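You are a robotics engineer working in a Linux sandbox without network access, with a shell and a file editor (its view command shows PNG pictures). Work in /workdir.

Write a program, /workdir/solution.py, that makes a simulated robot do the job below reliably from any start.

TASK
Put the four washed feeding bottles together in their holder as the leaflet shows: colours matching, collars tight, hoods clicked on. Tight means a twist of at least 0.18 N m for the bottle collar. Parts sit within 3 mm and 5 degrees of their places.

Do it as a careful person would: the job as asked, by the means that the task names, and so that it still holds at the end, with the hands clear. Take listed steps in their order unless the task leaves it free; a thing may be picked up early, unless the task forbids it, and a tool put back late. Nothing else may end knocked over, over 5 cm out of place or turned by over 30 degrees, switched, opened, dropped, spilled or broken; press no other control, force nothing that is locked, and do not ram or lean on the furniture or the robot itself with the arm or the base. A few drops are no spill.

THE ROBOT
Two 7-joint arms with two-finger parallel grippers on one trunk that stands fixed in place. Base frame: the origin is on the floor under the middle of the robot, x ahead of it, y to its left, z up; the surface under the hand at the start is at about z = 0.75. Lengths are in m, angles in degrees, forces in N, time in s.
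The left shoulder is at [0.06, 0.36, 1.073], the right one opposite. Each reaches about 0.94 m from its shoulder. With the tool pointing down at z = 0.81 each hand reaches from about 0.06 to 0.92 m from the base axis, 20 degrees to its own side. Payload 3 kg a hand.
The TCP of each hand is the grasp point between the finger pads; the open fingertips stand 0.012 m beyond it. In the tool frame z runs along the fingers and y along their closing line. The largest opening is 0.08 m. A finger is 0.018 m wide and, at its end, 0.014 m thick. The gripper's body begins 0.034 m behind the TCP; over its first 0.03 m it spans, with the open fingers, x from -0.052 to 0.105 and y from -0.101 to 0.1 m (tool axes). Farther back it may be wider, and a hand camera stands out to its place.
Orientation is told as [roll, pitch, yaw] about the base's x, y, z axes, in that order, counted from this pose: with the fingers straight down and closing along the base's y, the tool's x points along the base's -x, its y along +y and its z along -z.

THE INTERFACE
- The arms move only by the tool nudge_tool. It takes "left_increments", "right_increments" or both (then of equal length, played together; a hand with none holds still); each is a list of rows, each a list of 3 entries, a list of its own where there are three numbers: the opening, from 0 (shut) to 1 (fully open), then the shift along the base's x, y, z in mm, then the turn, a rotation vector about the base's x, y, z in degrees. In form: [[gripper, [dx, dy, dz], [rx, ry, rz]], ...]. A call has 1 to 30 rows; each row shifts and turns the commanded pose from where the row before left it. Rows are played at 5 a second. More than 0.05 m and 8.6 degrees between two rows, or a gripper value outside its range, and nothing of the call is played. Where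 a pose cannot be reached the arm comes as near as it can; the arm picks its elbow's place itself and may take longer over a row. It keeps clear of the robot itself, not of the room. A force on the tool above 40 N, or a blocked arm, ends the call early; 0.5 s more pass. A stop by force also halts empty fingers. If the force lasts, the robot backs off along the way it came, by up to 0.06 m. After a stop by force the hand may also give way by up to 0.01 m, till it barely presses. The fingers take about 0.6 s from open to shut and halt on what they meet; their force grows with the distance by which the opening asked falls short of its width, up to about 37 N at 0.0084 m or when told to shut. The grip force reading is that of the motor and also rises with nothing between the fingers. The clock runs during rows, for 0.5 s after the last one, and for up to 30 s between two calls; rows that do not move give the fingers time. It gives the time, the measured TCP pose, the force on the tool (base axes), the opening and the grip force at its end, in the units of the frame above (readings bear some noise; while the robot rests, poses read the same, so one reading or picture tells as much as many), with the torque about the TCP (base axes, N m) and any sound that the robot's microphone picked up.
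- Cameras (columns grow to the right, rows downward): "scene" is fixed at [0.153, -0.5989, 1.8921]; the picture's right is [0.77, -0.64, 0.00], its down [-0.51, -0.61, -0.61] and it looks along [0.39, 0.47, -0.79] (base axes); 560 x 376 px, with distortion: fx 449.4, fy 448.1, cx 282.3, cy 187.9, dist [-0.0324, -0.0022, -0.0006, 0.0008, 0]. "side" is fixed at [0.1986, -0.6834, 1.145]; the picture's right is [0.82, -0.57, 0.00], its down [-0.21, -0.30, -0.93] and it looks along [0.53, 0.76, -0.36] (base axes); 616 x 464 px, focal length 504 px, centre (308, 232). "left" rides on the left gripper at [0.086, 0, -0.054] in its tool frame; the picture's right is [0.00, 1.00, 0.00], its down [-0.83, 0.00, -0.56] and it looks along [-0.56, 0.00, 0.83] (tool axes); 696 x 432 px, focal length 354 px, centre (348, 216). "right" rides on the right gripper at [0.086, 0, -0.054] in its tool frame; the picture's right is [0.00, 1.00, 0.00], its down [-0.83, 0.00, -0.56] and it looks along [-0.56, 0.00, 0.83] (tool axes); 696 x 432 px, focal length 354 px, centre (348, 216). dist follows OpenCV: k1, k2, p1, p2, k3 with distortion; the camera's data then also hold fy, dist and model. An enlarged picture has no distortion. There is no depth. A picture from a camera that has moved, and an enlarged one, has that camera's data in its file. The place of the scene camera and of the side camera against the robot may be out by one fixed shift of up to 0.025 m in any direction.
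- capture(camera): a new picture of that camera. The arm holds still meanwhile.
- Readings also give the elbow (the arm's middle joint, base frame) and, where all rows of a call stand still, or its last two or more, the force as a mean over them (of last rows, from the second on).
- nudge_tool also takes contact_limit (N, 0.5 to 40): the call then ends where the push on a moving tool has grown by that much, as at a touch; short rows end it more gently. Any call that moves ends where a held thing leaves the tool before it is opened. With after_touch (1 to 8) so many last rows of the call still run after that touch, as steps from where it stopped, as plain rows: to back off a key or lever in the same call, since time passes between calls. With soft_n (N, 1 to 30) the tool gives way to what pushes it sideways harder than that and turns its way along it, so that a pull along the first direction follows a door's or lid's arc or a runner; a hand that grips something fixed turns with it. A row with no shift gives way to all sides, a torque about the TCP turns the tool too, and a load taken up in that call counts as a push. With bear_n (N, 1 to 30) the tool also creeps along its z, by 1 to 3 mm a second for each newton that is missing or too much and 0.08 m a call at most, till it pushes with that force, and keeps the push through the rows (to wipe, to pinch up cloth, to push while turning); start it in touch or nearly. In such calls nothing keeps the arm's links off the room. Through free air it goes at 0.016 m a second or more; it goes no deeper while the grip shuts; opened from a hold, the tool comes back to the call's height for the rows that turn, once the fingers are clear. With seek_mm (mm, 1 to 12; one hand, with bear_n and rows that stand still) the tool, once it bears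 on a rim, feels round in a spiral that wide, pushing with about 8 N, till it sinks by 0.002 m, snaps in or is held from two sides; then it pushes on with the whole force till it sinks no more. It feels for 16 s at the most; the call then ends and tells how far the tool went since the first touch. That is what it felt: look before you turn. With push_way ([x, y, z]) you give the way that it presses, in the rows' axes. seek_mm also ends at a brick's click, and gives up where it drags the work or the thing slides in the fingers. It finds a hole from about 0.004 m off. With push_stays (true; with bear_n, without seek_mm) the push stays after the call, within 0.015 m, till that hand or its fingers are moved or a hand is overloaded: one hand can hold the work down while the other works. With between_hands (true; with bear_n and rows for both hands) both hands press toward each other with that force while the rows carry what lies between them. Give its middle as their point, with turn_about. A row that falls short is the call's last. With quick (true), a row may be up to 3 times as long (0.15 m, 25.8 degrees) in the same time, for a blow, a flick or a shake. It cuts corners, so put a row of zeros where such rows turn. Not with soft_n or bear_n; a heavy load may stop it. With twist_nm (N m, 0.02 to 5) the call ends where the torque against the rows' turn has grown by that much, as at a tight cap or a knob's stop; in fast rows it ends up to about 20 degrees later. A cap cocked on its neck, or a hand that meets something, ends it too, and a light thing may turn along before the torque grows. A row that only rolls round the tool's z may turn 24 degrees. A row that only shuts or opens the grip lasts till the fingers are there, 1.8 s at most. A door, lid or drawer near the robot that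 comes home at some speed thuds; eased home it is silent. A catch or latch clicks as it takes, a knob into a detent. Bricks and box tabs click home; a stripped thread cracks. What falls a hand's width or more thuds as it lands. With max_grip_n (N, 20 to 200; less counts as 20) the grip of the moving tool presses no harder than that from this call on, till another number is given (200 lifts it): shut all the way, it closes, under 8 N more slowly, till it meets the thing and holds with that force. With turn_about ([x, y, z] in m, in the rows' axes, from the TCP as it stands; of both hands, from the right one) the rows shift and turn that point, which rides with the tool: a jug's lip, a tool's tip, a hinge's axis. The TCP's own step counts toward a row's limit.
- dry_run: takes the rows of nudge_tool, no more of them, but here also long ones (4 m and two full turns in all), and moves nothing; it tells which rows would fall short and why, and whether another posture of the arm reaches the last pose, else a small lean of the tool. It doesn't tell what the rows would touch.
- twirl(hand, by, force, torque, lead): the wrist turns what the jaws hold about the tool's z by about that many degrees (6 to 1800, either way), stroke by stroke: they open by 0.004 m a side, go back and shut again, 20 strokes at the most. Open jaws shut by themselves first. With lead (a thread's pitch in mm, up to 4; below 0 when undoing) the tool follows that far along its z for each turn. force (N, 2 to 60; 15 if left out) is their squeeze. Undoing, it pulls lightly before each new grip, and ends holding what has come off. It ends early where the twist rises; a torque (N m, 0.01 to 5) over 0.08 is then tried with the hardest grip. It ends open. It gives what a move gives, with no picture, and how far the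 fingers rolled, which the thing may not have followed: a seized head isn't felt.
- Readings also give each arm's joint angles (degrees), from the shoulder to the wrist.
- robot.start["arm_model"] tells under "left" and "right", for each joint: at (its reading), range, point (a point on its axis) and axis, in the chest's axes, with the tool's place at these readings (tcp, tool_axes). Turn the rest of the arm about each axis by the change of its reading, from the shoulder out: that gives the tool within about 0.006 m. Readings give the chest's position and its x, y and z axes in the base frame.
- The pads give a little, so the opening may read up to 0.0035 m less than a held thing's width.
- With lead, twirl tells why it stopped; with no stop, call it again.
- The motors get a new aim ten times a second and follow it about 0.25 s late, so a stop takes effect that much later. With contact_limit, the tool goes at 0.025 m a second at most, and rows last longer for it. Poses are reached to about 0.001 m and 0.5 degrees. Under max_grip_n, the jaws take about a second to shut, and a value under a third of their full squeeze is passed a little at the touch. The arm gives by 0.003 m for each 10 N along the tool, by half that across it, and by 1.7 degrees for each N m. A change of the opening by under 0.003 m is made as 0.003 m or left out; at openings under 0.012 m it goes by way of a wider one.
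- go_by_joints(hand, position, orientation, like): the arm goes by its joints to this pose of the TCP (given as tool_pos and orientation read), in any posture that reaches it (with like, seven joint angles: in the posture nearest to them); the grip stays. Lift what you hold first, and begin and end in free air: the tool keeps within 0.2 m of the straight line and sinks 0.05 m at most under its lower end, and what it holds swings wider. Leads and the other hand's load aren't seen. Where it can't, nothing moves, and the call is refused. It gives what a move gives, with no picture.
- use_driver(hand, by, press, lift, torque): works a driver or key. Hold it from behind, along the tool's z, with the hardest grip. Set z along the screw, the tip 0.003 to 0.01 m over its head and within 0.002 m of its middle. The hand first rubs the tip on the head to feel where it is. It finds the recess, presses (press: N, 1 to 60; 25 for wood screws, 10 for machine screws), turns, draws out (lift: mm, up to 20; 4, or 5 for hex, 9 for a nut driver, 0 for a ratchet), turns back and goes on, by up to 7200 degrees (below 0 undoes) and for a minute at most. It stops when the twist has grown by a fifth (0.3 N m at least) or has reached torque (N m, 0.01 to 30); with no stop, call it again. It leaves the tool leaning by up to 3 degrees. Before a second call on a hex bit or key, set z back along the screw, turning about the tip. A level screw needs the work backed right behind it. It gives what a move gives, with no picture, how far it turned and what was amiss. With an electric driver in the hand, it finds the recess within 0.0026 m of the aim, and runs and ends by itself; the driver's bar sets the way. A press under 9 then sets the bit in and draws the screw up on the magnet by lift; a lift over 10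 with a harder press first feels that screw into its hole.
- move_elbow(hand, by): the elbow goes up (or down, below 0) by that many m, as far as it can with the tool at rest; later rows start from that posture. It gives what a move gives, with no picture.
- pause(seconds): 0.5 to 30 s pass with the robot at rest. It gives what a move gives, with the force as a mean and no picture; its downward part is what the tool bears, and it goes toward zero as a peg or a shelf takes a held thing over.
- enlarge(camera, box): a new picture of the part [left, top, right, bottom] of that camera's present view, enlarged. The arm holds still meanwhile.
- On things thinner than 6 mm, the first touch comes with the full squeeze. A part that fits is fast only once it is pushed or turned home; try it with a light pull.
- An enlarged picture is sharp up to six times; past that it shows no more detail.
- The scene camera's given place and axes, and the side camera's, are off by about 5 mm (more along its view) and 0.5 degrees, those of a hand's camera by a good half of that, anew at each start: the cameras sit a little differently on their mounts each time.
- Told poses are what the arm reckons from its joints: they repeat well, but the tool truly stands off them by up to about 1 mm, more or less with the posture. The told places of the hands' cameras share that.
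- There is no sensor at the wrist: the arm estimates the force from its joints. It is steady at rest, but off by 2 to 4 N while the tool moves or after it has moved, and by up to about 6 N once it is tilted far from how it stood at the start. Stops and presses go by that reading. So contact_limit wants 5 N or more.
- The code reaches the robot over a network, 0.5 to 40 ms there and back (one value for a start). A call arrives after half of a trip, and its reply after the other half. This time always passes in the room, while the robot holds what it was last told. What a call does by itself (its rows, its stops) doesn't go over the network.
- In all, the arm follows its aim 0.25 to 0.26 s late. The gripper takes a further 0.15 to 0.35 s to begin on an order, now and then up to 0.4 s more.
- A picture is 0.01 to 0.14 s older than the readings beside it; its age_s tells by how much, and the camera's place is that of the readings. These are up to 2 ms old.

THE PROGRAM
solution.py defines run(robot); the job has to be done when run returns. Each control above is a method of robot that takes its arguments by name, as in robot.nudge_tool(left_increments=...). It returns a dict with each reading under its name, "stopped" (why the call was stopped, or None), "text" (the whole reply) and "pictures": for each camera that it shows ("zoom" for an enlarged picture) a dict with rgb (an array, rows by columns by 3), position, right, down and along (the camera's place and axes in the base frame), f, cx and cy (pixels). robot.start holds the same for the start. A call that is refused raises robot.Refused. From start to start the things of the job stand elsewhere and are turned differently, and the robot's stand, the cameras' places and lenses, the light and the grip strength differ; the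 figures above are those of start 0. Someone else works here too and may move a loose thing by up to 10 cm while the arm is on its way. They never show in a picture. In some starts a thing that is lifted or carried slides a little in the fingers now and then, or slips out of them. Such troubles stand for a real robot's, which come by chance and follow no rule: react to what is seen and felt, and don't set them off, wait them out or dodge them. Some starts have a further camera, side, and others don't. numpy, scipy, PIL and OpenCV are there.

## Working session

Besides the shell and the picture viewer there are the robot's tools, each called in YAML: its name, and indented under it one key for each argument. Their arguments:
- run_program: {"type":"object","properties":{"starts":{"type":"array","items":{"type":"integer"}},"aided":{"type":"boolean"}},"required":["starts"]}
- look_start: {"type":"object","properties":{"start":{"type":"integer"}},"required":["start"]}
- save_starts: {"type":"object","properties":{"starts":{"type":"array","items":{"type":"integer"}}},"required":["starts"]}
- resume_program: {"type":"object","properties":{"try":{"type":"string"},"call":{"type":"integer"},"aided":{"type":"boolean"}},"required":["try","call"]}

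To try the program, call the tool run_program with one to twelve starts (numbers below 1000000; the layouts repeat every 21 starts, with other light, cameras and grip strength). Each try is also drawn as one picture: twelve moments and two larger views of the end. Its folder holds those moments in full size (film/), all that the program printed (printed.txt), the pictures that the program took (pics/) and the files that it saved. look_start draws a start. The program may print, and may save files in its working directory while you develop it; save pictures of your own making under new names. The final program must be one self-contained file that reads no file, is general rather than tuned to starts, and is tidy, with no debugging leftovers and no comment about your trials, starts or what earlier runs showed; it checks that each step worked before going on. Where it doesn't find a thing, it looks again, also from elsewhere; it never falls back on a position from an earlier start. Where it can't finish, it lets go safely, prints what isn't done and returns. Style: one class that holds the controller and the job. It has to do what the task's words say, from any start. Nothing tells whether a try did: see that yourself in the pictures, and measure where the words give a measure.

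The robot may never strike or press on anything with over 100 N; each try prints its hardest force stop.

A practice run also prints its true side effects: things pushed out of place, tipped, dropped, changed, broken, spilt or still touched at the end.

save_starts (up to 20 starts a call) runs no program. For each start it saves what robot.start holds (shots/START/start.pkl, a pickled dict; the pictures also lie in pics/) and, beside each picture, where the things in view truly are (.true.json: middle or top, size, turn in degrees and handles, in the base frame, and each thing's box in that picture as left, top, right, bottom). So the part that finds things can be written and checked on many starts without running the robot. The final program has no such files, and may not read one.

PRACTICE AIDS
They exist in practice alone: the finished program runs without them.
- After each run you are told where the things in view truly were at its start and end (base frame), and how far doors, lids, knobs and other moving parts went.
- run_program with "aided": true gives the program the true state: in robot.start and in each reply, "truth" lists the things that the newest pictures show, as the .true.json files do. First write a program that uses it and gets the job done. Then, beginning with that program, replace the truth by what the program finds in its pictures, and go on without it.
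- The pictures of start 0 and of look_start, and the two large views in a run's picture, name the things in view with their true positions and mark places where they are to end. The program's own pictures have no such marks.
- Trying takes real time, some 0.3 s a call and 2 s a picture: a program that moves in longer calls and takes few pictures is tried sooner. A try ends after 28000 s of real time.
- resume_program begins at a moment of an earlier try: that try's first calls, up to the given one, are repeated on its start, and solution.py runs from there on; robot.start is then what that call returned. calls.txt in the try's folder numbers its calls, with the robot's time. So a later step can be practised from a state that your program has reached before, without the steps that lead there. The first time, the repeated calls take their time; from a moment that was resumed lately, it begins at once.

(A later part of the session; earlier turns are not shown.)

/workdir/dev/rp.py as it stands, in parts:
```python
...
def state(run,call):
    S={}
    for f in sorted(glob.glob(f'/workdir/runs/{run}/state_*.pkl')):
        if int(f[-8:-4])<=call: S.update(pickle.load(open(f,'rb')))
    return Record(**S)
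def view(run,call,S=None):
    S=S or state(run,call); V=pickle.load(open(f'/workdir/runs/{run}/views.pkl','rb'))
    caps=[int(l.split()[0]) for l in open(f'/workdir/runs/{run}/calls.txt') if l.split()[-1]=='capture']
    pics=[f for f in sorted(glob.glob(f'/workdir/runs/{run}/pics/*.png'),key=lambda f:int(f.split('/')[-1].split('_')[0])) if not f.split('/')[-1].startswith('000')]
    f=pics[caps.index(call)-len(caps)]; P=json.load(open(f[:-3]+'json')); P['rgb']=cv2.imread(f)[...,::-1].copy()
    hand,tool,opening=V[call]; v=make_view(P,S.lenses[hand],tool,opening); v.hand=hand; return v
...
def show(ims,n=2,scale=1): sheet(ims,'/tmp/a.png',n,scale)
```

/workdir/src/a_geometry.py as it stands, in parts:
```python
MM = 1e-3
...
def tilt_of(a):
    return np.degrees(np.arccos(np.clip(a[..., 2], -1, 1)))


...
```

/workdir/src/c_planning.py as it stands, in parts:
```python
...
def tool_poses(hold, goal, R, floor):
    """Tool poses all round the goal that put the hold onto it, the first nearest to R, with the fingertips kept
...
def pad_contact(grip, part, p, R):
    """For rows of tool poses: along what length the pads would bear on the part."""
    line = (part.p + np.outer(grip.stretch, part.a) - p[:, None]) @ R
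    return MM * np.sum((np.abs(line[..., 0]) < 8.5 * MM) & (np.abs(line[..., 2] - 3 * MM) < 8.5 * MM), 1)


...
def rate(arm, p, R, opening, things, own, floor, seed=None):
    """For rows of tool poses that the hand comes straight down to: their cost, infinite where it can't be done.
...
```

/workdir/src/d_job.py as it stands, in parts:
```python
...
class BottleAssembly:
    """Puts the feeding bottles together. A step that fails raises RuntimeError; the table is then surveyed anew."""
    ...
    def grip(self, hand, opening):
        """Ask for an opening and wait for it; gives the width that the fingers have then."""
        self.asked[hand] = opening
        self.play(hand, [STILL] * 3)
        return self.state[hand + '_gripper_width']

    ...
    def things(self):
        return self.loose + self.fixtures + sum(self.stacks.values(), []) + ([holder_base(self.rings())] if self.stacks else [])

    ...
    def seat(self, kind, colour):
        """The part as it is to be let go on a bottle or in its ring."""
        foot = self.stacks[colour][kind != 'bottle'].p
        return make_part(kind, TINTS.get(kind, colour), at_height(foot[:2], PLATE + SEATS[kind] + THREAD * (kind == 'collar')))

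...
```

run_program:
  starts: [0,3,4,6]
  aided: true

```text
start 0: the program ran to its end; ended at 692 s after 455 calls; force stops 0; side effects: none; picture: runs/028_start0/film.png
truly, at the start (base frame, m): bottle holder middle [0.67, 0.135, 0.767], turned -91.0 degrees; feeding bottle middle [0.649, 0.405, 0.814], turned -91.0 degrees; vent tube middle [0.478, 0.368, 0.77], turned -18.0 degrees; rubber teat middle [0.533, -0.115, 0.777], turned -67.0 degrees; feeding bottle middle [0.641, 0.533, 0.814], turned 18.0 degrees; vent tube middle [0.469, 0.466, 0.77], turned -167.0 degrees; rubber teat middle [0.466, -0.079, 0.774], turned -61.0 degrees; feeding bottle middle [0.763, 0.415, 0.814], turned 48.0 degrees; vent tube middle [0.514, 0.43, 0.77], turned -55.0 degrees; rubber teat middle [0.675, -0.088, 0.777], turned -90.0 degrees; feeding bottle middle [0.567, 0.517, 0.814], turned -90.0 degrees; vent tube middle [0.73, 0.535, 0.77], turned 35.0 degrees; rubber teat middle [0.835, -0.153, 0.769], turned -93.0 degrees; bottle collar middle [0.605, -0.134, 0.768], turned 13.0 degrees; bottle hood middle [0.741, -0.071, 0.781], turned 103.0 degrees; bottle collar middle [0.943, -0.267, 0.76], turned -126.0 degrees
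truly, at the end (base frame, m): bottle holder middle [0.671, 0.126, 0.767], turned -91.0 degrees; feeding bottle middle [0.673, 0.243, 0.816], turned -91.0 degrees; vent tube middle [0.671, 0.087, 0.847], turned 8.0 degrees; rubber teat middle [0.671, 0.165, 0.894], turned -66.0 degrees; feeding bottle middle [0.671, 0.165, 0.816], turned 23.0 degrees; vent tube middle [0.673, 0.243, 0.847], turned -167.0 degrees; rubber teat middle [0.671, 0.087, 0.894], turned -58.0 degrees; feeding bottle middle [0.671, 0.087, 0.816], turned 48.0 degrees; vent tube middle [0.668, 0.009, 0.847], turned 97.0 degrees; rubber teat middle [0.668, 0.009, 0.894], turned -90.0 degrees; feeding bottle middle [0.669, 0.008, 0.816], turned -86.0 degrees; vent tube middle [0.671, 0.164, 0.847], turned 22.0 degrees; rubber teat middle [0.835, -0.154, 0.769], turned -93.0 degrees; bottle collar middle [0.605, -0.134, 0.768], turned 13.0 degrees; bottle hood middle [0.741, -0.071, 0.781], turned 103.0 degrees; bottle collar middle [0.943, -0.267, 0.76], turned -126.0 degrees
 tilt 9
[420 t642]    stop stopped in row 3 (left hand): the held thing left the tool None [0.466, -0.0789, 0.7744] F [0.1, -1.7, -0.7] w 0.0231
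[420 t642]    seen teat/amber [473.8 -78.2 757.5] t24 q0.71 moved [ 0.2 -0.1 -0.1]  ERR [1.2 0.7 0.7] tilt 23 tool [0.7, -8.8, -0.2] w 0.0231 1.7
[423 t644]    held d[ 0.4 -0.2  1. ] da[0.3 1.1 0.1] q0.76 w0.0231  ERR [ 1.1  0.7 -0.1] tilt 23
[428 t650]    held d[-0.2  0.2 -0.8] da[-0.   0.6 -0. ] q0.76 w0.0231  ERR [1.6 0.3 0.4] tilt 1
[428 t650]    stack yellow [671.8  87.3 760. ] d[ 0.8 -0.2  0. ] off-ring [0.5 0. ] q [0.52, 0.54, 0.24]  ERR [0.8 0.3 0. ] tilt 0
[431 t655]    down [ 0.4 -0.1  1.1] F [1.9, -1.0, 1.5] tilt 13
[436 t660]    stack yellow [671.6  87.3 760. ] d[-0.2 -0.   0. ] off-ring [ 0.4 -0. ] q [0.5, 0.5, 0.21]  ERR [0.6 0.3 0. ] tilt 0
[436 t660]    seated teat/amber [671.6  87.3 875.2] t0 q0.42 off [0.  0.  0.2]  ERR [ 0.6  0.3 -0. ] tilt 0
[436 t660] STEP teat
[436 t660]  take right teat/amber [ 836.  -152.8  750.5] t0 q0.56 slant -30 w0.025
[446 t681]    down [-0.2 -0.4 -1. ] F [-0.2, -0.1, 0.1] tilt 30
[447 t683]    stop stopped in row 3 (right hand): the held thing left the tool None [0.835, -0.1531, 0.7694] F [-0.5, -0.5, 0.3] w 0.0231
[447 t683]    seen teat/amber [ 835.2 -152.7  750.7] t0 q0.63 moved [-1.  -0.   0.2]  ERR [0.2 0.3 0.5] tilt 0 tool [-0.1, -30.3, 0.2] w 0.0231 2.6
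[450 t685]    held d[ 3.4 -0.  -1.2] da[ 0.   8.9 -0. ] q0.29 w0.0227 
[455 t692]    held d[ 5.1 -0.   1.3] da[ 0.1  5.2 -0.1] q0.31 w0.0227 
[455 t692]    stack pink [672.8 243.5 760. ] d[-1.7 -0.4  0. ] off-ring [0.3 0.3] q [0.0, 0.57, 0.2]  ERR [-0.2  0.5  0. ] tilt 0
[455 t692] FAILED
Setback: the right hand has no room at the amber teat
Setback: there is no way to move the amber teat
Setback: there is no way to move the amber teat
Setback: there is no way to move the amber teat
Setback: there is no way to move the amber teat
Setback: there is no way to move the amber teat
Setback: there is no way to move the amber teat
Setback: there is no way to move the amber teat
Setback: there is no way to move the amber teat
Setback: there is no way to move the amber teat
Setback: there is no way to move the amber teat
The hands could not be cleared: there is no way to move the amber teat
Not done: teat (pink), collar (pink), collar (blue), collar (yellow), collar (green), tightening (pink), tightening (blue), tightening (yellow), tightening (green), hood (pink), hood (blue), hood (yellow), hood (green)
[455 t692] END

start 3: the program ran to its end; ended at 397 s after 245 calls; force stops 0; side effects: bb vent1 is still touched; picture: runs/028_start3/film.png
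truly, at the start (base frame, m): bottle holder middle [0.657, 0.031, 0.767], turned -91.0 degrees; feeding bottle middle [0.631, 0.446, 0.814], turned 156.0 degrees; vent tube middle [0.399, 0.464, 0.765], turned 56.0 degrees; rubber teat middle [0.433, -0.226, 0.777], turned -8.0 degrees; feeding bottle middle [0.436, 0.324, 0.814], turned -155.0 degrees; vent tube middle [0.541, 0.456, 0.77], turned 51.0 degrees; rubber teat middle [0.491, -0.211, 0.777], turned 11.0 degrees; feeding bottle middle [0.709, 0.347, 0.814], turned 33.0 degrees; vent tube middle [0.623, 0.383, 0.77], turned 13.0 degrees; rubber teat middle [0.648, -0.194, 0.777], turned -48.0 degrees; feeding bottle middle [0.53, 0.374, 0.814], turned -83.0 degrees; vent tube middle [0.792, 0.355, 0.791], turned 31.0 degrees; rubber teat middle [0.734, -0.163, 0.777], turned 73.0 degrees; bottle collar middle [0.556, -0.271, 0.768], turned 171.0 degrees; bottle hood middle [0.761, -0.351, 0.779], turned -55.0 degrees; bottle collar middle [0.753, -0.266, 0.766], turned -71.0 degrees
truly, at the end (base frame, m): bottle holder middle [0.657, 0.031, 0.767], turned -91.0 degrees; feeding bottle middle [0.66, 0.149, 0.816], turned 157.0 degrees; vent tube middle [0.658, 0.071, 0.847], turned 50.0 degrees; rubber teat middle [0.433, -0.226, 0.777], turned -8.0 degrees; feeding bottle middle [0.658, 0.071, 0.816], turned -155.0 degrees; vent tube middle [0.655, -0.007, 0.927], turned 11.0 degrees; rubber teat middle [0.491, -0.211, 0.777], turned 11.0 degrees; feeding bottle middle [0.656, -0.007, 0.816], turned 33.0 degrees; rubber teat middle [0.648, -0.194, 0.777], turned -48.0 degrees; feeding bottle middle [0.654, -0.086, 0.816], turned -83.0 degrees; vent tube middle [0.66, 0.149, 0.847], turned 31.0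 degrees; rubber teat middle [0.734, -0.163, 0.777], turned 73.0 degrees; bottle collar middle [0.556, -0.271, 0.768], turned 171.0 degrees; bottle hood middle [0.761, -0.351, 0.779], turned -55.0 degrees; bottle collar middle [0.753, -0.266, 0.766], turned -71.0 degrees; bottle hood middle [0.653, -0.414, 0.778], turned 81.0 degrees
ite [657.8  70.4 806.7] t0 q0.50 off [-0.8  0.2  0.7]  ERR [-0.4 -0.4  0.6] tilt 0
[227 t371] STEP tube
[227 t371]  take left tube/white [510.7 481.5 761.4] t78 q0.70 slant -45 w0.015
[236 t386]    down [ 0.4  0.1 -0.6] F [-1.9, -2.2, 0.4] tilt 33
[237 t388]    seen tube/white [511.3 480.7 761.6] t78 q0.72 moved [ 0.6 -0.8  0. ]  ERR [ 1.3 -1.7  0.3] tilt 78 tool [3.9, 32.9, -36.3] w 0.013 28.0
[240 t390]    held d[-0.4  0.6  0.7] da[-0.3 -0.4  0.3] q0.79 w0.013  ERR [ 1.2 -1.1  0. ] tilt 78
[245 t397]    held d[ 1.3 -0.7  0.6] da[ 0.4  0.2 -0.4] q0.40 w0.013  ERR [ 0.8 -1.  -0.1] tilt 0
[245 t397]    stack yellow [656.2  -8.2 760. ] d[ 0.6  0.1 -0. ] off-ring [-0.  0.] q [0.0, 0.0]  ERR [ 0.2 -1.2  0. ] tilt 0
[245 t397] FAILED
Setback: the left hand has no room at the white tube
[245 t397]  set down tube/white [497.3 -18.8 753.9] t78 q0.00
Setback: the left hand has no room at the white tube
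[245 t397]  set down tube/white [497.3 -18.8 753.9] t78 q0.00
Setback: the left hand has no room at the white tube
[245 t397]  set down tube/white [497.3 -18.8 753.9] t78 q0.00
Setback: the left hand has no room at the white tube
[245 t397]  set down tube/white [497.3 -18.8 753.9] t78 q0.00
Setback: the left hand has no room at the white tube
[245 t397]  set down tube/white [497.3 -18.8 753.9] t78 q0.00
Setback: the left hand has no room at the white tube
[245 t397]  set down tube/white [497.3 -18.8 753.9] t78 q0.00
Setback: the left hand has no room at the white tube
[245 t397]  set down tube/white [497.3 -18.8 753.9] t78 q0.00
Setback: the left hand has no room at the white tube
[245 t397]  set down tube/white [497.3 -18.8 753.9] t78 q0.00
Setback: the left hand has no room at the white tube
[245 t397]  set down tube/white [497.3 -18.8 753.9] t78 q0.00
Setback: the left hand has no room at the white tube
[245 t397]  set down tube/white [497.3 -18.8 753.9] t78 q0.00
Setback: the left hand has no room at the white tube
[245 t397]  set down tube/white [497.3 -18.8 753.9] t78 q0.00
Setback: the left hand has no room at the white tube
[245 t397]  set down tube/white [497.3 -18.8 753.9] t78 q0.00
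The hands could not be cleared: the left hand has no room at the white tube
Not done: tube (yellow), tube (green), teat (pink), teat (blue), teat (yellow), teat (green), collar (pink), collar (blue), collar (yellow), collar (green), tightening (pink), tightening (blue), tightening (yellow), tightening (green), hood (pink), hood (blue), hood (yellow), hood (green)
[245 t397] END

start 4: the program ran to its end; ended at 977 s after 590 calls; force stops 0; side effects: none; picture: runs/028_start4/film.png
truly, at the start (base frame, m): bottle holder middle [0.529, 0.026, 0.767], turned -73.0 degrees; feeding bottle middle [0.4, 0.441, 0.814], turned -35.0 degrees; vent tube middle [0.578, 0.336, 0.77], turned -15.0 degrees; rubber teat middle [0.415, -0.188, 0.777], turned -90.0 degrees; feeding bottle middle [0.386, 0.297, 0.814], turned 123.0 degrees; vent tube middle [0.468, 0.4, 0.77], turned 52.0 degrees; rubber teat middle [0.385, -0.424, 0.769], turned 19.0 degrees; feeding bottle middle [0.661, 0.392, 0.814], turned -11.0 degrees; vent tube middle [0.476, 0.3, 0.77], turned 114.0 degrees; rubber teat middle [0.584, -0.417, 0.769], turned -94.0 degrees; feeding bottle middle [0.571, 0.412, 0.814], turned -63.0 degrees; vent tube middle [0.632, 0.204, 0.765], turned -163.0 degrees; rubber teat middle [0.818, -0.352, 0.769], turned -16.0 degrees; bottle collar middle [0.495, -0.265, 0.768], turned -90.0 degrees; bottle hood middle [0.655, -0.348, 0.781], turned -90.0 degrees; bottle collar middle [0.663, -0.197, 0.768], turned -158.0 degrees
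truly, at the end (base frame, m): bottle holder middle [0.529, 0.026, 0.767], turned -73.0 degrees; feeding bottle middle [0.494, 0.138, 0.816], turned -35.0 degrees; vent tube middle [0.428, -0.043, 0.762], turned -103.0 degrees; rubber teat middle [0.415, -0.188, 0.777], turned -90.0 degrees; feeding bottle middle [0.517, 0.064, 0.816], turned 108.0 degrees; vent tube middle [0.539, -0.011, 0.847], turned 11.0 degrees; rubber teat middle [0.385, -0.424, 0.769], turned 19.0 degrees; feeding bottle middle [0.54, -0.011, 0.816], turned -10.0 degrees; vent tube middle [0.518, 0.063, 0.847], turned -122.0 degrees; rubber teat middle [0.584, -0.417, 0.769], turned -94.0 degrees; feeding bottle middle [0.562, -0.085, 0.816], turned -94.0 degrees; vent tube middle [0.562, -0.085, 0.847], turned 136.0 degrees; rubber teat middle [0.818, -0.352, 0.769], turned -16.0 degrees; bottle collar middle [0.495, -0.265, 0.768], turned -90.0 degrees; bottle hood middle [0.655, -0.348, 0.781], turned -90.0 degrees; bottle collar middle [0.663, -0.197, 0.768], turned -158.0 degrees
2 1.4 0.4] tilt 1
[552 t922]    stack pink [493.7 140.3 760. ] d[-1.4  1.7  0. ] off-ring [-0.5  0. ] q [0.0, 0.0]  ERR [-0.3  2.3  0. ] tilt 0
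[552 t922] FAILED
Setback: the left hand has no room at the white tube
[552 t922]  set down tube/white [467.8 -51.1 753.9] t78 q0.00
[557 t931]    held d[ 1.5 -0.9  2.2] da[0.2 1.5 0.3] q0.49 w0.0129  ERR [-0.4 -0.4  0.6] tilt 77
[562 t935]    held d[-1.2  0.3 -2.1] da[-0.  -1.7 -0.1] q0.46 w0.0129  ERR [-0.2 -0.3  1.7] tilt 78
[564 t938]    stop stopped in row 8 (left hand): the force on the tool changed by as much as was asked None [0.3857, -0.0353, 0.7719] F [-0.3, -1.4, -0.3] w 0.0129
[564 t938]    down [-0.2  0.   0.4] F [-0.3, -1.4, -0.3] tilt 16
[585 t969]    stop stopped in row 17 (left hand): the arm was blocked None [0.4555, 0.3327, 1.0754] F [1.2, -0.8, -0.6] w 0.08
Setback: the left hand was stopped in row 17 (left hand): the arm was blocked; the commanded pose is now the measured one
[586 t970]    stop stopped in row 4 (left hand): the arm was blocked None [0.4528, 0.333, 1.0756] F [1.1, -1.0, -2.3] w 0.08
Setback: the left hand was stopped in row 4 (left hand): the arm was blocked; the commanded pose is now the measured one
[587 t972]    stop stopped in row 4 (left hand): the arm was blocked None [0.4504, 0.3333, 1.0757] F [-0.2, -0.3, -0.2] w 0.08
Setback: the left hand was stopped in row 4 (left hand): the arm was blocked; the commanded pose is now the measured one
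[588 t973]    stop stopped in row 4 (left hand): the arm was blocked None [0.4488, 0.3338, 1.0754] F [0.5, -0.9, -0.9] w 0.08
Setback: the left hand was stopped in row 4 (left hand): the arm was blocked; the commanded pose is now the measured one
[589 t975]    stop stopped in row 4 (left hand): the arm was blocked None [0.4431, 0.3361, 1.0755] F [-0.6, 1.0, -2.7] w 0.08
Setback: the left hand was stopped in row 4 (left hand): the arm was blocked; the commanded pose is now the measured one
[590 t977]    stop stopped in row 4 (left hand): the arm was blocked None [0.4409, 0.3361, 1.0758] F [-1.6, -0.1, -0.7] w 0.08
The hands could not be cleared: the left hand was stopped in row 4 (left hand): the arm was blocked; the commanded pose is now the measured one
Not done: tube (pink), teat (pink), teat (blue), teat (yellow), teat (green), collar (pink), collar (blue), collar (yellow), collar (green), tightening (pink), tightening (blue), tightening (yellow), tightening (green), hood (pink), hood (blue), hood (yellow), hood (green)
[590 t977] END

start 6: the program ran to its end; ended at 690 s after 376 calls; force stops 0; side effects: none; picture: runs/028_start6/film.png
truly, at the start (base frame, m): bottle holder middle [0.582, -0.021, 0.767], turned -70.0 degrees; feeding bottle middle [0.526, 0.368, 0.814], turned 54.0 degrees; vent tube middle [0.451, 0.218, 0.77], turned -136.0 degrees; rubber teat middle [0.415, -0.238, 0.777], turned -90.0 degrees; feeding bottle middle [0.421, 0.321, 0.814], turned -93.0 degrees; vent tube middle [0.55, 0.257, 0.77], turned 97.0 degrees; rubber teat middle [0.534, -0.474, 0.769], turned 115.0 degrees; feeding bottle middle [0.684, 0.382, 0.814], turned -40.0 degrees; vent tube middle [0.544, 0.181, 0.768], turned 179.0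 degrees; rubber teat middle [0.415, -0.397, 0.777], turned -85.0 degrees; feeding bottle middle [0.495, 0.293, 0.814], turned -90.0 degrees; vent tube middle [0.706, 0.258, 0.791], turned -64.0 degrees; rubber teat middle [0.687, -0.244, 0.777], turned -1.0 degrees; bottle collar middle [0.676, -0.463, 0.764], turned -93.0 degrees; bottle hood middle [0.655, -0.398, 0.781], turned -90.0 degrees; bottle collar middle [0.709, -0.323, 0.765], turned 24.0 degrees
truly, at the end (base frame, m): bottle holder middle [0.582, -0.021, 0.767], turned -70.0 degrees; feeding bottle middle [0.541, 0.089, 0.816], turned 54.0 degrees; vent tube middle [0.595, -0.057, 0.847], turned -71.0 degrees; rubber teat middle [0.415, -0.238, 0.777], turned -90.0 degrees; feeding bottle middle [0.569, 0.015, 0.816], turned -92.0 degrees; vent tube middle [0.541, 0.09, 0.847], turned 135.0 degrees; rubber teat middle [0.534, -0.474, 0.769], turned 115.0 degrees; feeding bottle middle [0.595, -0.057, 0.816], turned -40.0 degrees; vent tube middle [0.544, 0.181, 0.768], turned 179.0 degrees; rubber teat middle [0.415, -0.397, 0.777], turned -85.0 degrees; feeding bottle middle [0.622, -0.131, 0.816], turned -151.0 degrees; vent tube middle [0.569, 0.015, 0.847], turned -63.0 degrees; rubber teat middle [0.687, -0.244, 0.777], turned -1.0 degrees; bottle collar middle [0.676, -0.463, 0.764], turned -93.0 degrees; bottle hood middle [0.655, -0.398, 0.781], turned -90.0 degrees; bottle collar middle [0.709, -0.323, 0.765], turned 24.0 degrees
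  stop stopped in row 4 (left hand): the arm was blocked (forearm on something outside) None [0.5574, 0.356, 1.0786] F [-1.5, -0.1, 1.0] w 0.0798
Setback: the left hand was stopped in row 4 (left hand): the arm was blocked (forearm on something outside); the commanded pose is now the measured one
[370 t647] SURVEY [ 0.582  -0.0204  0.76  ] 4 blocks; wanted [] cpu 18 [array([-1.7, -2.2, -4.1]), array([ 0.1, -1.8, -3.5])]
   weak: ['collar/yellow [ 494.4 -386.1  771.6] t20 q0.25 s0.87', 'hood/yellow [ 415.2 -314.2  745.7] t2 q0.43 s0.60']
[370 t647] STEP tube
[370 t647] FAILED
Setback: there is no way to move the white tube
[371 t683]    stop stopped in row 19 (left hand): the arm was blocked None [0.4651, 0.3337, 1.0709] F [-0.1, 1.2, 1.9] w 0.0798
Setback: the left hand was stopped in row 19 (left hand): the arm was blocked; the commanded pose is now the measured one
[372 t684]    stop stopped in row 4 (left hand): the arm was blocked None [0.4636, 0.3339, 1.0705] F [-0.5, -0.9, 1.8] w 0.0798
Setback: the left hand was stopped in row 4 (left hand): the arm was blocked; the commanded pose is now the measured one
[373 t685]    stop stopped in row 4 (left hand): the arm was blocked None [0.4619, 0.3349, 1.0702] F [-1.1, -1.2, 1.1] w 0.0798
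Setback: the left hand was stopped in row 4 (left hand): the arm was blocked; the commanded pose is now the measured one
[374 t687]    stop stopped in row 4 (left hand): the arm was blocked None [0.4532, 0.3403, 1.0697] F [-0.8, -0.6, 1.5] w 0.0798
Setback: the left hand was stopped in row 4 (left hand): the arm was blocked; the commanded pose is now the measured one
[375 t688]    stop stopped in row 4 (left hand): the arm was blocked (forearm on something outside) None [0.4518, 0.3404, 1.0699] F [-0.9, -0.8, 0.5] w 0.0798
Setback: the left hand was stopped in row 4 (left hand): the arm was blocked (forearm on something outside); the commanded pose is now the measured one
[376 t690]    stop stopped in row 4 (left hand): the arm was blocked None [0.4495, 0.3419, 1.0703] F [-0.3, -0.7, 0.8] w 0.0798
The hands could not be cleared: the left hand was stopped in row 4 (left hand): the arm was blocked; the commanded pose is now the measured one
Not done: tube (green), teat (pink), teat (blue), teat (yellow), teat (green), collar (pink), collar (blue), collar (yellow), collar (green), tightening (pink), tightening (blue), tightening (yellow), tightening (green), hood (pink), hood (blue), hood (yellow), hood (green)
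[376 t690] END
```

```bash
cd /workdir; for s in 0 3 4 6; do echo == $s; grep -nE "DRY|SHORT|Setback|blocked|lost|thud" runs/028_start$s/printed.txt | cut -c1-330 | uniq -f2 | head -14; done
```

```text
== 0
112:Setback: the teat does not go onto the green place
160:Setback: the right hand has no room at the amber teat
161:Setback: there is no way to move the amber teat
== 3
76:Setback: the left hand has no room at the white tube
== 4
70:Setback: the left hand has no room at the white tube
94:Setback: the holder is not where it was
108:Setback: the right hand has no room at the white tube
122:Setback: the left hand has no room at the white tube
160:[585 t969]    stop stopped in row 17 (left hand): the arm was blocked None [0.4555, 0.3327, 1.0754] F [1.2, -0.8, -0.6] w 0.08
161:Setback: the left hand was stopped in row 17 (left hand): the arm was blocked; the commanded pose is now the measured one
162:[586 t970]    stop stopped in row 4 (left hand): the arm was blocked None [0.4528, 0.333, 1.0756] F [1.1, -1.0, -2.3] w 0.08
163:Setback: the left hand was stopped in row 4 (left hand): the arm was blocked; the commanded pose is now the measured one
164:[587 t972]    stop stopped in row 4 (left hand): the arm was blocked None [0.4504, 0.3333, 1.0757] F [-0.2, -0.3, -0.2] w 0.08
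165:Setback: the left hand was stopped in row 4 (left hand): the arm was blocked; the commanded pose is now the measured one
166:[588 t973]    stop stopped in row 4 (left hand): the arm was blocked None [0.4488, 0.3338, 1.0754] F [0.5, -0.9, -0.9] w 0.08
167:Setback: the left hand was stopped in row 4 (left hand): the arm was blocked; the commanded pose is now the measured one
168:[589 t975]    stop stopped in row 4 (left hand): the arm was blocked None [0.4431, 0.3361, 1.0755] F [-0.6, 1.0, -2.7] w 0.08
169:Setback: the left hand was stopped in row 4 (left hand): the arm was blocked; the commanded pose is now the measured one
== 6
58:Setback: the left hand has no room at the white tube
83:Setback: there is no way to move the white tube
94:[335 t598]    stop stopped in row 10 (left hand): the arm was blocked (forearm on something outside) None [0.5594, 0.3549, 1.0795] F [-1.3, 0.1, 1.2] w 0.0798
95:Setback: the left hand was stopped in row 10 (left hand): the arm was blocked (forearm on something outside); the commanded pose is now the measured one
96:[336 t600]    stop stopped in row 4 (left hand): the arm was blocked (forearm on something outside) None [0.5574, 0.356, 1.0786] F [-1.5, -0.1, 1.0] w 0.0798
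97:Setback: the left hand was stopped in row 4 (left hand): the arm was blocked (forearm on something outside); the commanded pose is now the measured one
102:Setback: there is no way to move the white tube
103:[371 t683]    stop stopped in row 19 (left hand): the arm was blocked None [0.4651, 0.3337, 1.0709] F [-0.1, 1.2, 1.9] w 0.0798
104:Setback: the left hand was stopped in row 19 (left hand): the arm was blocked; the commanded pose is now the measured one
105:[372 t684]    stop stopped in row 4 (left hand): the arm was blocked None [0.4636, 0.3339, 1.0705] F [-0.5, -0.9, 1.8] w 0.0798
106:Setback: the left hand was stopped in row 4 (left hand): the arm was blocked; the commanded pose is now the measured one
107:[373 t685]    stop stopped in row 4 (left hand): the arm was blocked None [0.4619, 0.3349, 1.0702] F [-1.1, -1.2, 1.1] w 0.0798
108:Setback: the left hand was stopped in row 4 (left hand): the arm was blocked; the commanded pose is now the measured one
109:[374 t687]    stop stopped in row 4 (left hand): the arm was blocked None [0.4532, 0.3403, 1.0697] F [-0.8, -0.6, 1.5] w 0.0798
```

```bash
cd /workdir && sed -n '48,125p' runs/028_start0/printed.txt | cut -c1-200; ls -l --time-style=full-iso runs/028_start4/ | awk '{print $7,$9}' | sed -n '1,40p' | tr '\n' ' '
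```

```text
[159 t252] STEP tube
[159 t252]  take left tube/white [477.5 427.2 761.7] t79 q0.66 slant 45 w0.015
[168 t269]    down [ 0.  -0.3  0.9] F [-0.2, 0.0, 1.5] tilt 34
[169 t271]    seen tube/white [478.1 427.8 761.5] t79 q0.49 moved [0.6 0.6 0.2]  ERR [-0.3  0.3 -0.5] tilt 79 tool [-2.9, -33.5, -77.3] w 0.0127 37.1
[172 t273]    held d[0. 0. 0.] da[0. 0. 0.] q0.23 w0.0127  ERR [-0.6  0.5 -0.9] tilt 79
[177 t280]    held d[-4.   0.1 -4.4] da[-0.  -3.8 -0. ] q0.31 w0.0127  ERR [-0.7 -1.8 -0.5] tilt 0
[177 t280]    stack pink [674. 243. 760.] d[-0.4 -0.9 -0. ] off-ring [-0.   0.1] q [0.14, 0.45]  ERR [1. 0. 0.] tilt 0
[180 t288]    stop stopped in row 26 (left hand): the force on the tool changed by as much as was asked None [0.6738, 0.2424, 0.8924] F [1.3, -3.7, 2.8] w 0.0127
[180 t288]    down [-0.1 -0.1  0.8] F [1.3, -3.7, 2.8] tilt 49
[185 t294]    stack pink [674.  242.8 760. ] d[ 0.1 -0.2 -0. ] off-ring [-0.   0.1] q [0.28, 0.67]  ERR [ 1.  -0.2  0. ] tilt 0
[185 t294]    seated tube/white [673.9 242.8 807.1] t1 q0.61 off [-0.2 -0.   1.1]  ERR [1.3 0.1 1.1] tilt 0
[185 t294] STEP tube
[185 t294]  take left tube/white [493.  405.8 760.8] t78 q0.66 slant -30 w0.015
[194 t309]    down [0.6 0.2 0. ] F [3.1, -4.4, 1.1] tilt 48
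[195 t310]    seen tube/white [492.9 404.6 760.2] t78 q0.73 moved [-0.2 -1.  -0. ]  ERR [-0.2  0.2 -1. ] tilt 78 tool [4.8, 47.4, -106.6] w 0.0129 36.1
[198 t312]    held d[-0.1  1.6  0.3] da[-0.6  0.1  0.3] q0.46 w0.0129  ERR [ 1.1 -0.7 -1.3] tilt 78
[203 t319]    held d[1.3 0.2 0.2] da[-0.   0.1  0. ] q0.48 w0.0127  ERR [ 2.   1.2 -1.7] tilt 1
[203 t319]    stack yellow [672.9  89.1 760. ] d[ 1.7  2.7 -0. ] off-ring [ 0. -0.] q [0.0, 0.48]  ERR [ 1.9  2.1 -0. ] tilt 0
[206 t327]    down [ 0.2 -0.2 -0. ] F [-1.3, 0.6, -0.2] tilt 30
[211 t333]    stack yellow [672.6  88.8 760. ] d[-0.3 -0.3 -0. ] off-ring [-0.  -0.2] q [0.0, 0.43]  ERR [ 1.6  1.8 -0. ] tilt 0
[211 t333]    seated tube/white [673.   88.4 805.3] t0 q0.64 off [ 0.4 -0.4 -0.7]  ERR [ 2.1  1.7 -0.7] tilt 0
[211 t333] STEP tube
[211 t333]  take left tube/white [706.6 567.2 761.7] t78 q0.70 slant -45 w0.015
[220 t348]    down [ 0.1  0.2 -0. ] F [1.1, -2.1, -0.2] tilt 33
[221 t350]    seen tube/white [706.5 567.5 761.2] t78 q0.76 moved [-0.1  0.5  0. ]  ERR [-0.3 -0.4 -0.1] tilt 79 tool [-4.0, 32.3, -55.7] w 0.0127 36.8
[224 t352]    held d[-0.4  2.1  0.9] da[-0.7  0.5  0.7] q0.58 w0.0127  ERR [ 0.5  0.6 -2. ] tilt 79
[229 t359]    held d[ 2.7  0.  -0. ] da[-0.1  0.7  0.1] q0.30 w0.0127  ERR [ 0.1  1.6 -1.6] tilt 1
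[229 t359]    stack blue [672.8 170.9 760. ] d[-2.   3.7 -0. ] off-ring [-0. -0.] q [0.0, 0.0]  ERR [ 1.8  5.9 -0. ] tilt 0
[232 t367]    stop stopped in row 26 (left hand): the force on the tool changed by as much as was asked None [0.6729, 0.1718, 0.898] F [-1.2, 0.8, 1.7] w 0.0127
[232 t367]    down [0.9 0.4 3.9] F [-1.2, 0.8, 1.7] tilt 47
[237 t372]    stack blue [672.6 171.2 760. ] d[-0.1  0.3 -0. ] off-ring [-0. -0.] q [0.0, 0.0]  ERR [ 1.6  6.2 -0. ] tilt 0
[237 t372]    seated tube/white [671.5 167.5 805. ] t0 q0.75 off [-1.1 -3.7 -1. ]  ERR [ 0.3  3.4 -1. ] tilt 0
[237 t372] STEP tube
[237 t372]  take left tube/white [549.5 451.9 760.9] t78 q0.67 slant 75 w0.015
[246 t387]    down [ 0.2 -0.3 -0.6] F [-1.8, -0.7, 0.2] tilt 21
[247 t389]    seen tube/white [547.9 451.9 761. ] t78 q0.71 moved [-1.6 -0.1  0. ]  ERR [-1.   1.5 -0.7] tilt 79 tool [-20.9, -2.4, 37.5] w 0.0127 37.0
[250 t391]    held d[-0.3 -0.2 -0.2] da[ 0.  -0.8  0. ] q0.48 w0.0127  ERR [ 0.4 -0.1 -0.6] tilt 79
[256 t402]    held d[0.1 0.5 0.7] da[-0.   0.5 -0.2] q0.33 w0.0127  ERR [ 0.4 -0.   1.6] tilt 1
[256 t402]    stack green [670.6   8.8 760. ] d[ 1.3 -6.   0. ] off-ring [ 0. -0.] q [0.0, 0.0]  ERR [ 2.6  0.8 -0. ] tilt 0
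[259 t410]    stop stopped in row 26 (left hand): the force on the tool changed by as much as was asked None [0.6675, 0.0073, 0.8921] F [0.9, -4.4, 3.1] w 0.0127
[259 t410]    down [-0.1 -0.3  2.5] F [0.9, -4.4, 3.1] tilt 75
[264 t416]    stack green [669.5   8.1 760. ] d[-1.2 -0.7  0. ] off-ring [-0.2 -0.3] q [0.0, 0.63]  ERR [ 0.5  0.1 -0. ] tilt 0
[264 t416]    seated tube/white [670.6   8.5 805.9] t1 q0.59 off [ 1.1  0.4 -0.1]  ERR [ 1.1  0.  -0.1] tilt 0
[264 t416] STEP teat
[264 t416]  take right teat/amber [ 533.2 -114.2  758.7] t0 q0.69 slant 0 w0.025
[274 t440]    down [ 0.3  0.3 -0.1] F [-0.2, -0.1, 3.0] tilt 0
[275 t441]    stop stopped in row 3 (right hand): the held thing left the tool None [0.5328, -0.1146, 0.7754] F [-0.9, -0.5, 1.8] w 0.0222
[275 t441]    seen teat/amber [ 532.6 -114.5  758.8] t0 q0.58 moved [-0.7 -0.3  0.1]  ERR [-0.5  0.4  0.6] tilt 0 tool [0.5, -0.5, 0.3] w 0.0222 3.3
[278 t443]    held d[-0.3  0.1  0.1] da[ 0.1  0.8 -0. ] q0.70 w0.0221  ERR [0.  0.9 0.4] tilt 0
[283 t448]    held d[-0.1  0.1 -0.1] da[-0.   0.1  0. ] q0.74 w0.0221  ERR [-0.5  0.9  0.6] tilt 1
[283 t448]    stack green [669.    8.7 760. ] d[-0.5  0.6 -0. ] off-ring [-0.1 -0.4] q [0.49, 0.39, 0.26]  ERR [-0.   0.7 -0. ] tilt 0
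[286 t453]    stop stopped in row 6 (right hand): the force on the tool changed by as much as was asked None [0.6698, 0.0087, 0.9023] F [-0.5, -1.6, 0.8] w 0.0221
[286 t453]    down [ 1.1  0.1 10.7] F [-0.5, -1.6, 0.8] tilt 1
[292 t457]    held d[ 1.1 -0.1 -0.6] da[-0.1  5.9  0. ] q0.73 w0.0221  ERR [-0.7  0.8  0.9] tilt 5
[292 t457]    stack green [668.7   8.8 760. ] d[-0.3  0.1  0. ] off-ring [-0.2 -0.4] q [0.6, 0.46, 0.49]  ERR [-0.3  0.8 -0. ] tilt 0
[297 t462]    held d[-0.3 -0.1 -0. ] da[ 0.  -0.4 -0. ] q0.75 w0.0221  ERR [0.  0.5 0.7] tilt 1
[297 t462]    stack green [668.8   8.7 760. ] d[ 0.2 -0.2  0. ] off-ring [-0.1 -0.4] q [0.58, 0.45, 0.44]  ERR [-0.1  0.7 -0. ] tilt 0
[300 t466]    stop stopped in row 6 (right hand): the force on the tool changed by as much as was asked None [0.6679, 0.0097, 0.9022] F [-1.9, 0.5, 3.2] w 0.0221
[300 t466]    down [ 0.1  0.9 11.3] F [-1.9, 0.5, 3.2] tilt 7
[306 t471]    held d[ 0.5  0.3 -0.2] da[ 0.  -0.2 -0. ] q0.71 w0.0221  ERR [-0.7  0.5  0.8] tilt 1
[306 t471]    stack green [668.7   9.1 760. ] d[-0.1  0.5  0. ] off-ring [-0.1 -0.3] q [0.63, 0.44, 0.37]  ERR [-0.3  1.1 -0. ] tilt 0
[309 t475]    stop stopped in row 6 (right hand): the force on the tool changed by as much as was asked None [0.6683, 0.009, 0.902] F [-0.5, 1.9, 1.2] w 0.022
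[309 t475]    down [ 0.1  0.1 11.2] F [-0.5, 1.9, 1.2] tilt 6
[310 t476] FAILED
Setback: the teat does not go onto the green place
[310 t476]  set down teat/amber [490.6 125.5 750. ] t0 q0.00
[315 t482]    held d[ 0.1 -0.1  0.1] da[-0.   0.1  0. ] q0.63 w0.0221  ERR [-0.5  0.3  0.7] tilt 1
[317 t485]    down [-0.   0.4  0.7] F [-2.0, -0.4, 4.2] tilt 6
[354 t536] SURVEY [0.6716 0.1262 0.76  ] 4 blocks; wanted [] cpu 12 [array([0.6, 1. , 1. ]), array([-1.1, -2.6, -0.9])]
   weak: []
[354 t536] STEP teat
[354 t536]  take right teat/amber [675.3 -87.2 758.8] t1 q0.65 slant 0 w0.025
[363 t565]    down [-0.6  0.  -0.7] F [-1.9, 0.9, -1.0] tilt 0
[364 t566]    seen teat/amber [674.9 -87.4 759. ] t0 q0.56 moved [-0.6 -0.5  0.2]  ERR [-0.1 -0.4  0.7] tilt 0 tool [0.1, -0.2, 59.8] w 0.0231 1.4
[365 t567]    stop stopped in row 1 (right hand): the held thing left the tool None [0.6748, -0.0882, 0.7882] F [-1.2, 0.0, -1.0] w 0.0231
[367 t568]    held d[0.3 0.3 0.1] da[-0.   1.1  0. ] q0.63 w0.0231  ERR [-0.4  0.2  1.4] tilt 0
[370 t570]    held d[-0.4 -0.3  0.4] da[ 0.  -0.3 -0. ] q0.77 w0.0231  ERR [0.1 0.5 0.5] tilt 0
[375 t575]    held d[-0.1  0.2 -0.3] da[ 0.  -0.1 -0. ] q0.63 w0.0231  ERR [0.1 0.7 1. ] tilt 1
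  00:00:00.000000000 calls.txt 12:03:39.837917796 film 00:00:00.000000000 film.png 12:02:12.910988495 pics 12:02:29.249914819 printed.txt 11:35:36.503555106 solution.py 11:38:37.704471151 state_0038.pkl 11:40:00.443893801 state_0065.pkl 11:41:03.400338500 state_0091.pkl 11:42:00.024956132 state_0117.pkl 11:42:50.734111152 state_0143.pkl 11:43:55.060175201 state_0169.pkl 11:45:18.144326377 state_0195.pkl 11:46:44.310356828 state_0229.pkl 11:48:10.577413791 state_0263.pkl 11:49:30.937273519 state_0297.pkl 11:50:22.961072959 state_0316.pkl 11:52:04.211773899 state_0360.pkl 11:52:50.408463272 state_0378.pkl 11:54:32.957894730 state_0422.pkl 11:55:27.689897038 state_0440.pkl 11:57:18.090163832 state_0484.pkl 11:58:44.624703837 state_0510.pkl 11:59:57.149282910 state_0534.pkl 12:00:48.589194023 state_0552.pkl 11:35:51.342601610 v_0005.jpg 11:38:36.855108703 v_0009.jpg 11:38:36.907722801 v_0012.jpg 11:38:36.960331949 v_0015.jpg 11:38:37.016515259 v_0018.jpg 11:38:37.071076788 v_0021.jpg 11:38:37.125032576 v_0026.jpg 11:38:37.176649313 v_0029.jpg 11:38:37.221561115 v_0032.jpg 11:38:37.267169318 v_0035.jpg 11:38:37.332156854 v_0038.jpg 11:39:13.376925286 v_0044.jpg 11:39:31.305194999 v_0052.jpg 11:39:45.008984911 v_0057.jpg 
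```

View /workdir/runs/028_start6/film.png

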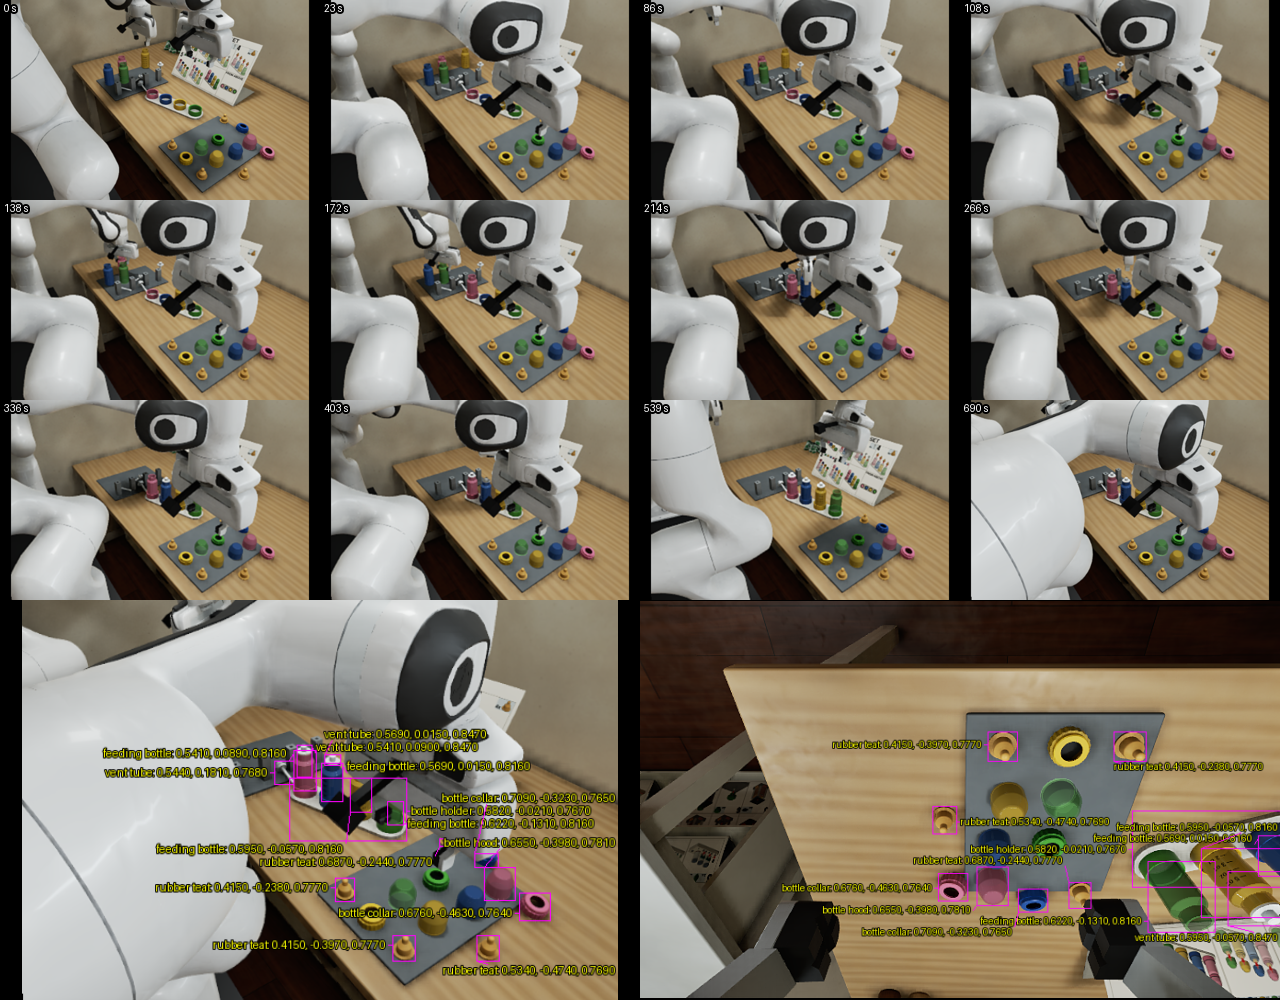

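```bash
cd /workdir && cat >> dev/rp.py <<'EOF'
exec(compile(open('/workdir/src/d_job.py').read(),'/workdir/src/d_job.py','exec'))
def job(run,call):
    j=BottleAssembly.__new__(BottleAssembly); vars(j).update(vars(state(run,call))); return j
EOF
cat > /tmp/t.py <<'EOF'
from rp import *
for run,call,hand,col in(('028_start3',245,'left','yellow'),('028_start4',552,'left','pink'),('028_start0',455,'right','pink')):
    j=job(run,call); h=j.held[hand]; goal=j.seat(h.kind,col); v=view(run,call)
    p,R,raised=tool_poses(h,goal,v.tool[1],j.floor); print(run,h.p/MM,h.a,'pad',pad_contact(h.grip,goal,p,R)[:3],tilt_of(-R[0,:,2]))
    own=j.stacks[col]+[goal]; oth=[t for t in j.things() if all(t is not o for o in own)]
    print(rate(j.arms[hand],p,R,h.grip.clear,oth,own,j.floor).round(1))
ims=[cv2.imread(f'/workdir/runs/{f}.jpg')[...,::-1].copy() for f in('028_start3/v_0245','028_start0/v_0450','028_start0/v_0455','028_start0/v_0229','028_start0/v_0292','028_start0/v_0177')]
show(ims)
EOF
./py /tmp/t.py; sed -n '125,140p' runs/028_start0/printed.txt | cut -c1-200
```

```text
028_start3 [61.8451 -0.0589 61.8413] [-0.7013  0.0016 -0.7128] pad [0.004 0.004 0.004] 44.53344193045005
[1.2 1.4 1.5 1.5 1.3 1.4 inf inf inf inf inf inf inf inf inf inf inf inf inf 1.3 1.2 3.5 inf inf]
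[375 t575]    held d[-0.1  0.2 -0.3] da[ 0.  -0.1 -0. ] q0.63 w0.0231  ERR [0.1 0.7 1. ] tilt 1
[375 t575]    stack green [668.6   9.4 760. ] d[-0.7  0.7  0. ] off-ring [-0.3 -0.1] q [0.35, 0.36, 0.41]  ERR [-0.4  1.4  0. ] tilt 0
[378 t580]    down [-0.8 -0.4 -0.1] F [0.0, -0.3, 2.4] tilt 1
[383 t585]    stack green [668.6   9.1 760. ] d[-0.  -0.3  0. ] off-ring [-0.5 -0.2] q [0.56, 0.48, 0.22]  ERR [-0.4  1.1  0. ] tilt 0
[383 t585]    seated teat/amber [668.1   9.4 875.2] t0 q0.55 off [-0.5  0.4  0.2]  ERR [ 0.2  0.4 -0.1] tilt 0
[383 t585] STEP teat
[383 t585]  take left teat/amber [491.6 126.4 750.3] t0 q0.57 slant 0 w0.025
[393 t605]    down [ 0.9 -0.2  0.7] F [-2.1, -0.6, 0.5] tilt 1
[394 t607]    seen teat/amber [491.5 126.4 750.3] t1 q0.63 moved [-0.1 -0.1  0. ]  ERR [0.4 0.3 0.1] tilt 1 tool [0.3, -0.5, -0.2] w 0.0234 1.4
[397 t609]    held d[-0.1 -0.2 -0. ] da[-0.1  1.   0. ] q0.79 w0.0234  ERR [ 0.1  0.  -0.1] tilt 1
[402 t614]    held d[ 0.2  0.3 -0. ] da[-0.1  0.   0. ] q0.77 w0.0234  ERR [ 0.1  1.3 -0.3] tilt 1
[402 t614]    stack blue [671.  165.6 760. ] d[-0.5 -0.1  0. ] off-ring [-0.9 -0.2] q [0.53, 0.46, 0.33]  ERR [ 0.   0.6 -0. ] tilt 0
[405 t619]    down [ 0.1 -0.6  0.3] F [1.4, -3.2, 2.0] tilt 1
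[410 t625]    stack blue [671.5 165.8 760. ] d[ 0.5  0.2 -0. ] off-ring [-0.9 -0. ] q [0.54, 0.51, 0.07]  ERR [ 0.5  0.8 -0. ] tilt 0
[410 t625]    seated teat/amber [671.2 165.4 875.2] t0 q0.63 off [-0.3 -0.4  0.2]  ERR [ 0.2  0.4 -0.1] tilt 0
[410 t625] STEP teatTraceback (most recent call last):
  File "/tmp/t.py", line 4, in <module>
    p,R,raised=tool_poses(h,goal,v.tool[1],j.floor); print(run,h.p/MM,h.a,'pad',pad_contact(h.grip,goal,p,R)[:3],tilt_of(-R[0,:,2]))
                                           ^^^^^^^
AttributeError: 'BottleAssembly' object has no attribute 'floor'. Did you mean: 'look'?
```

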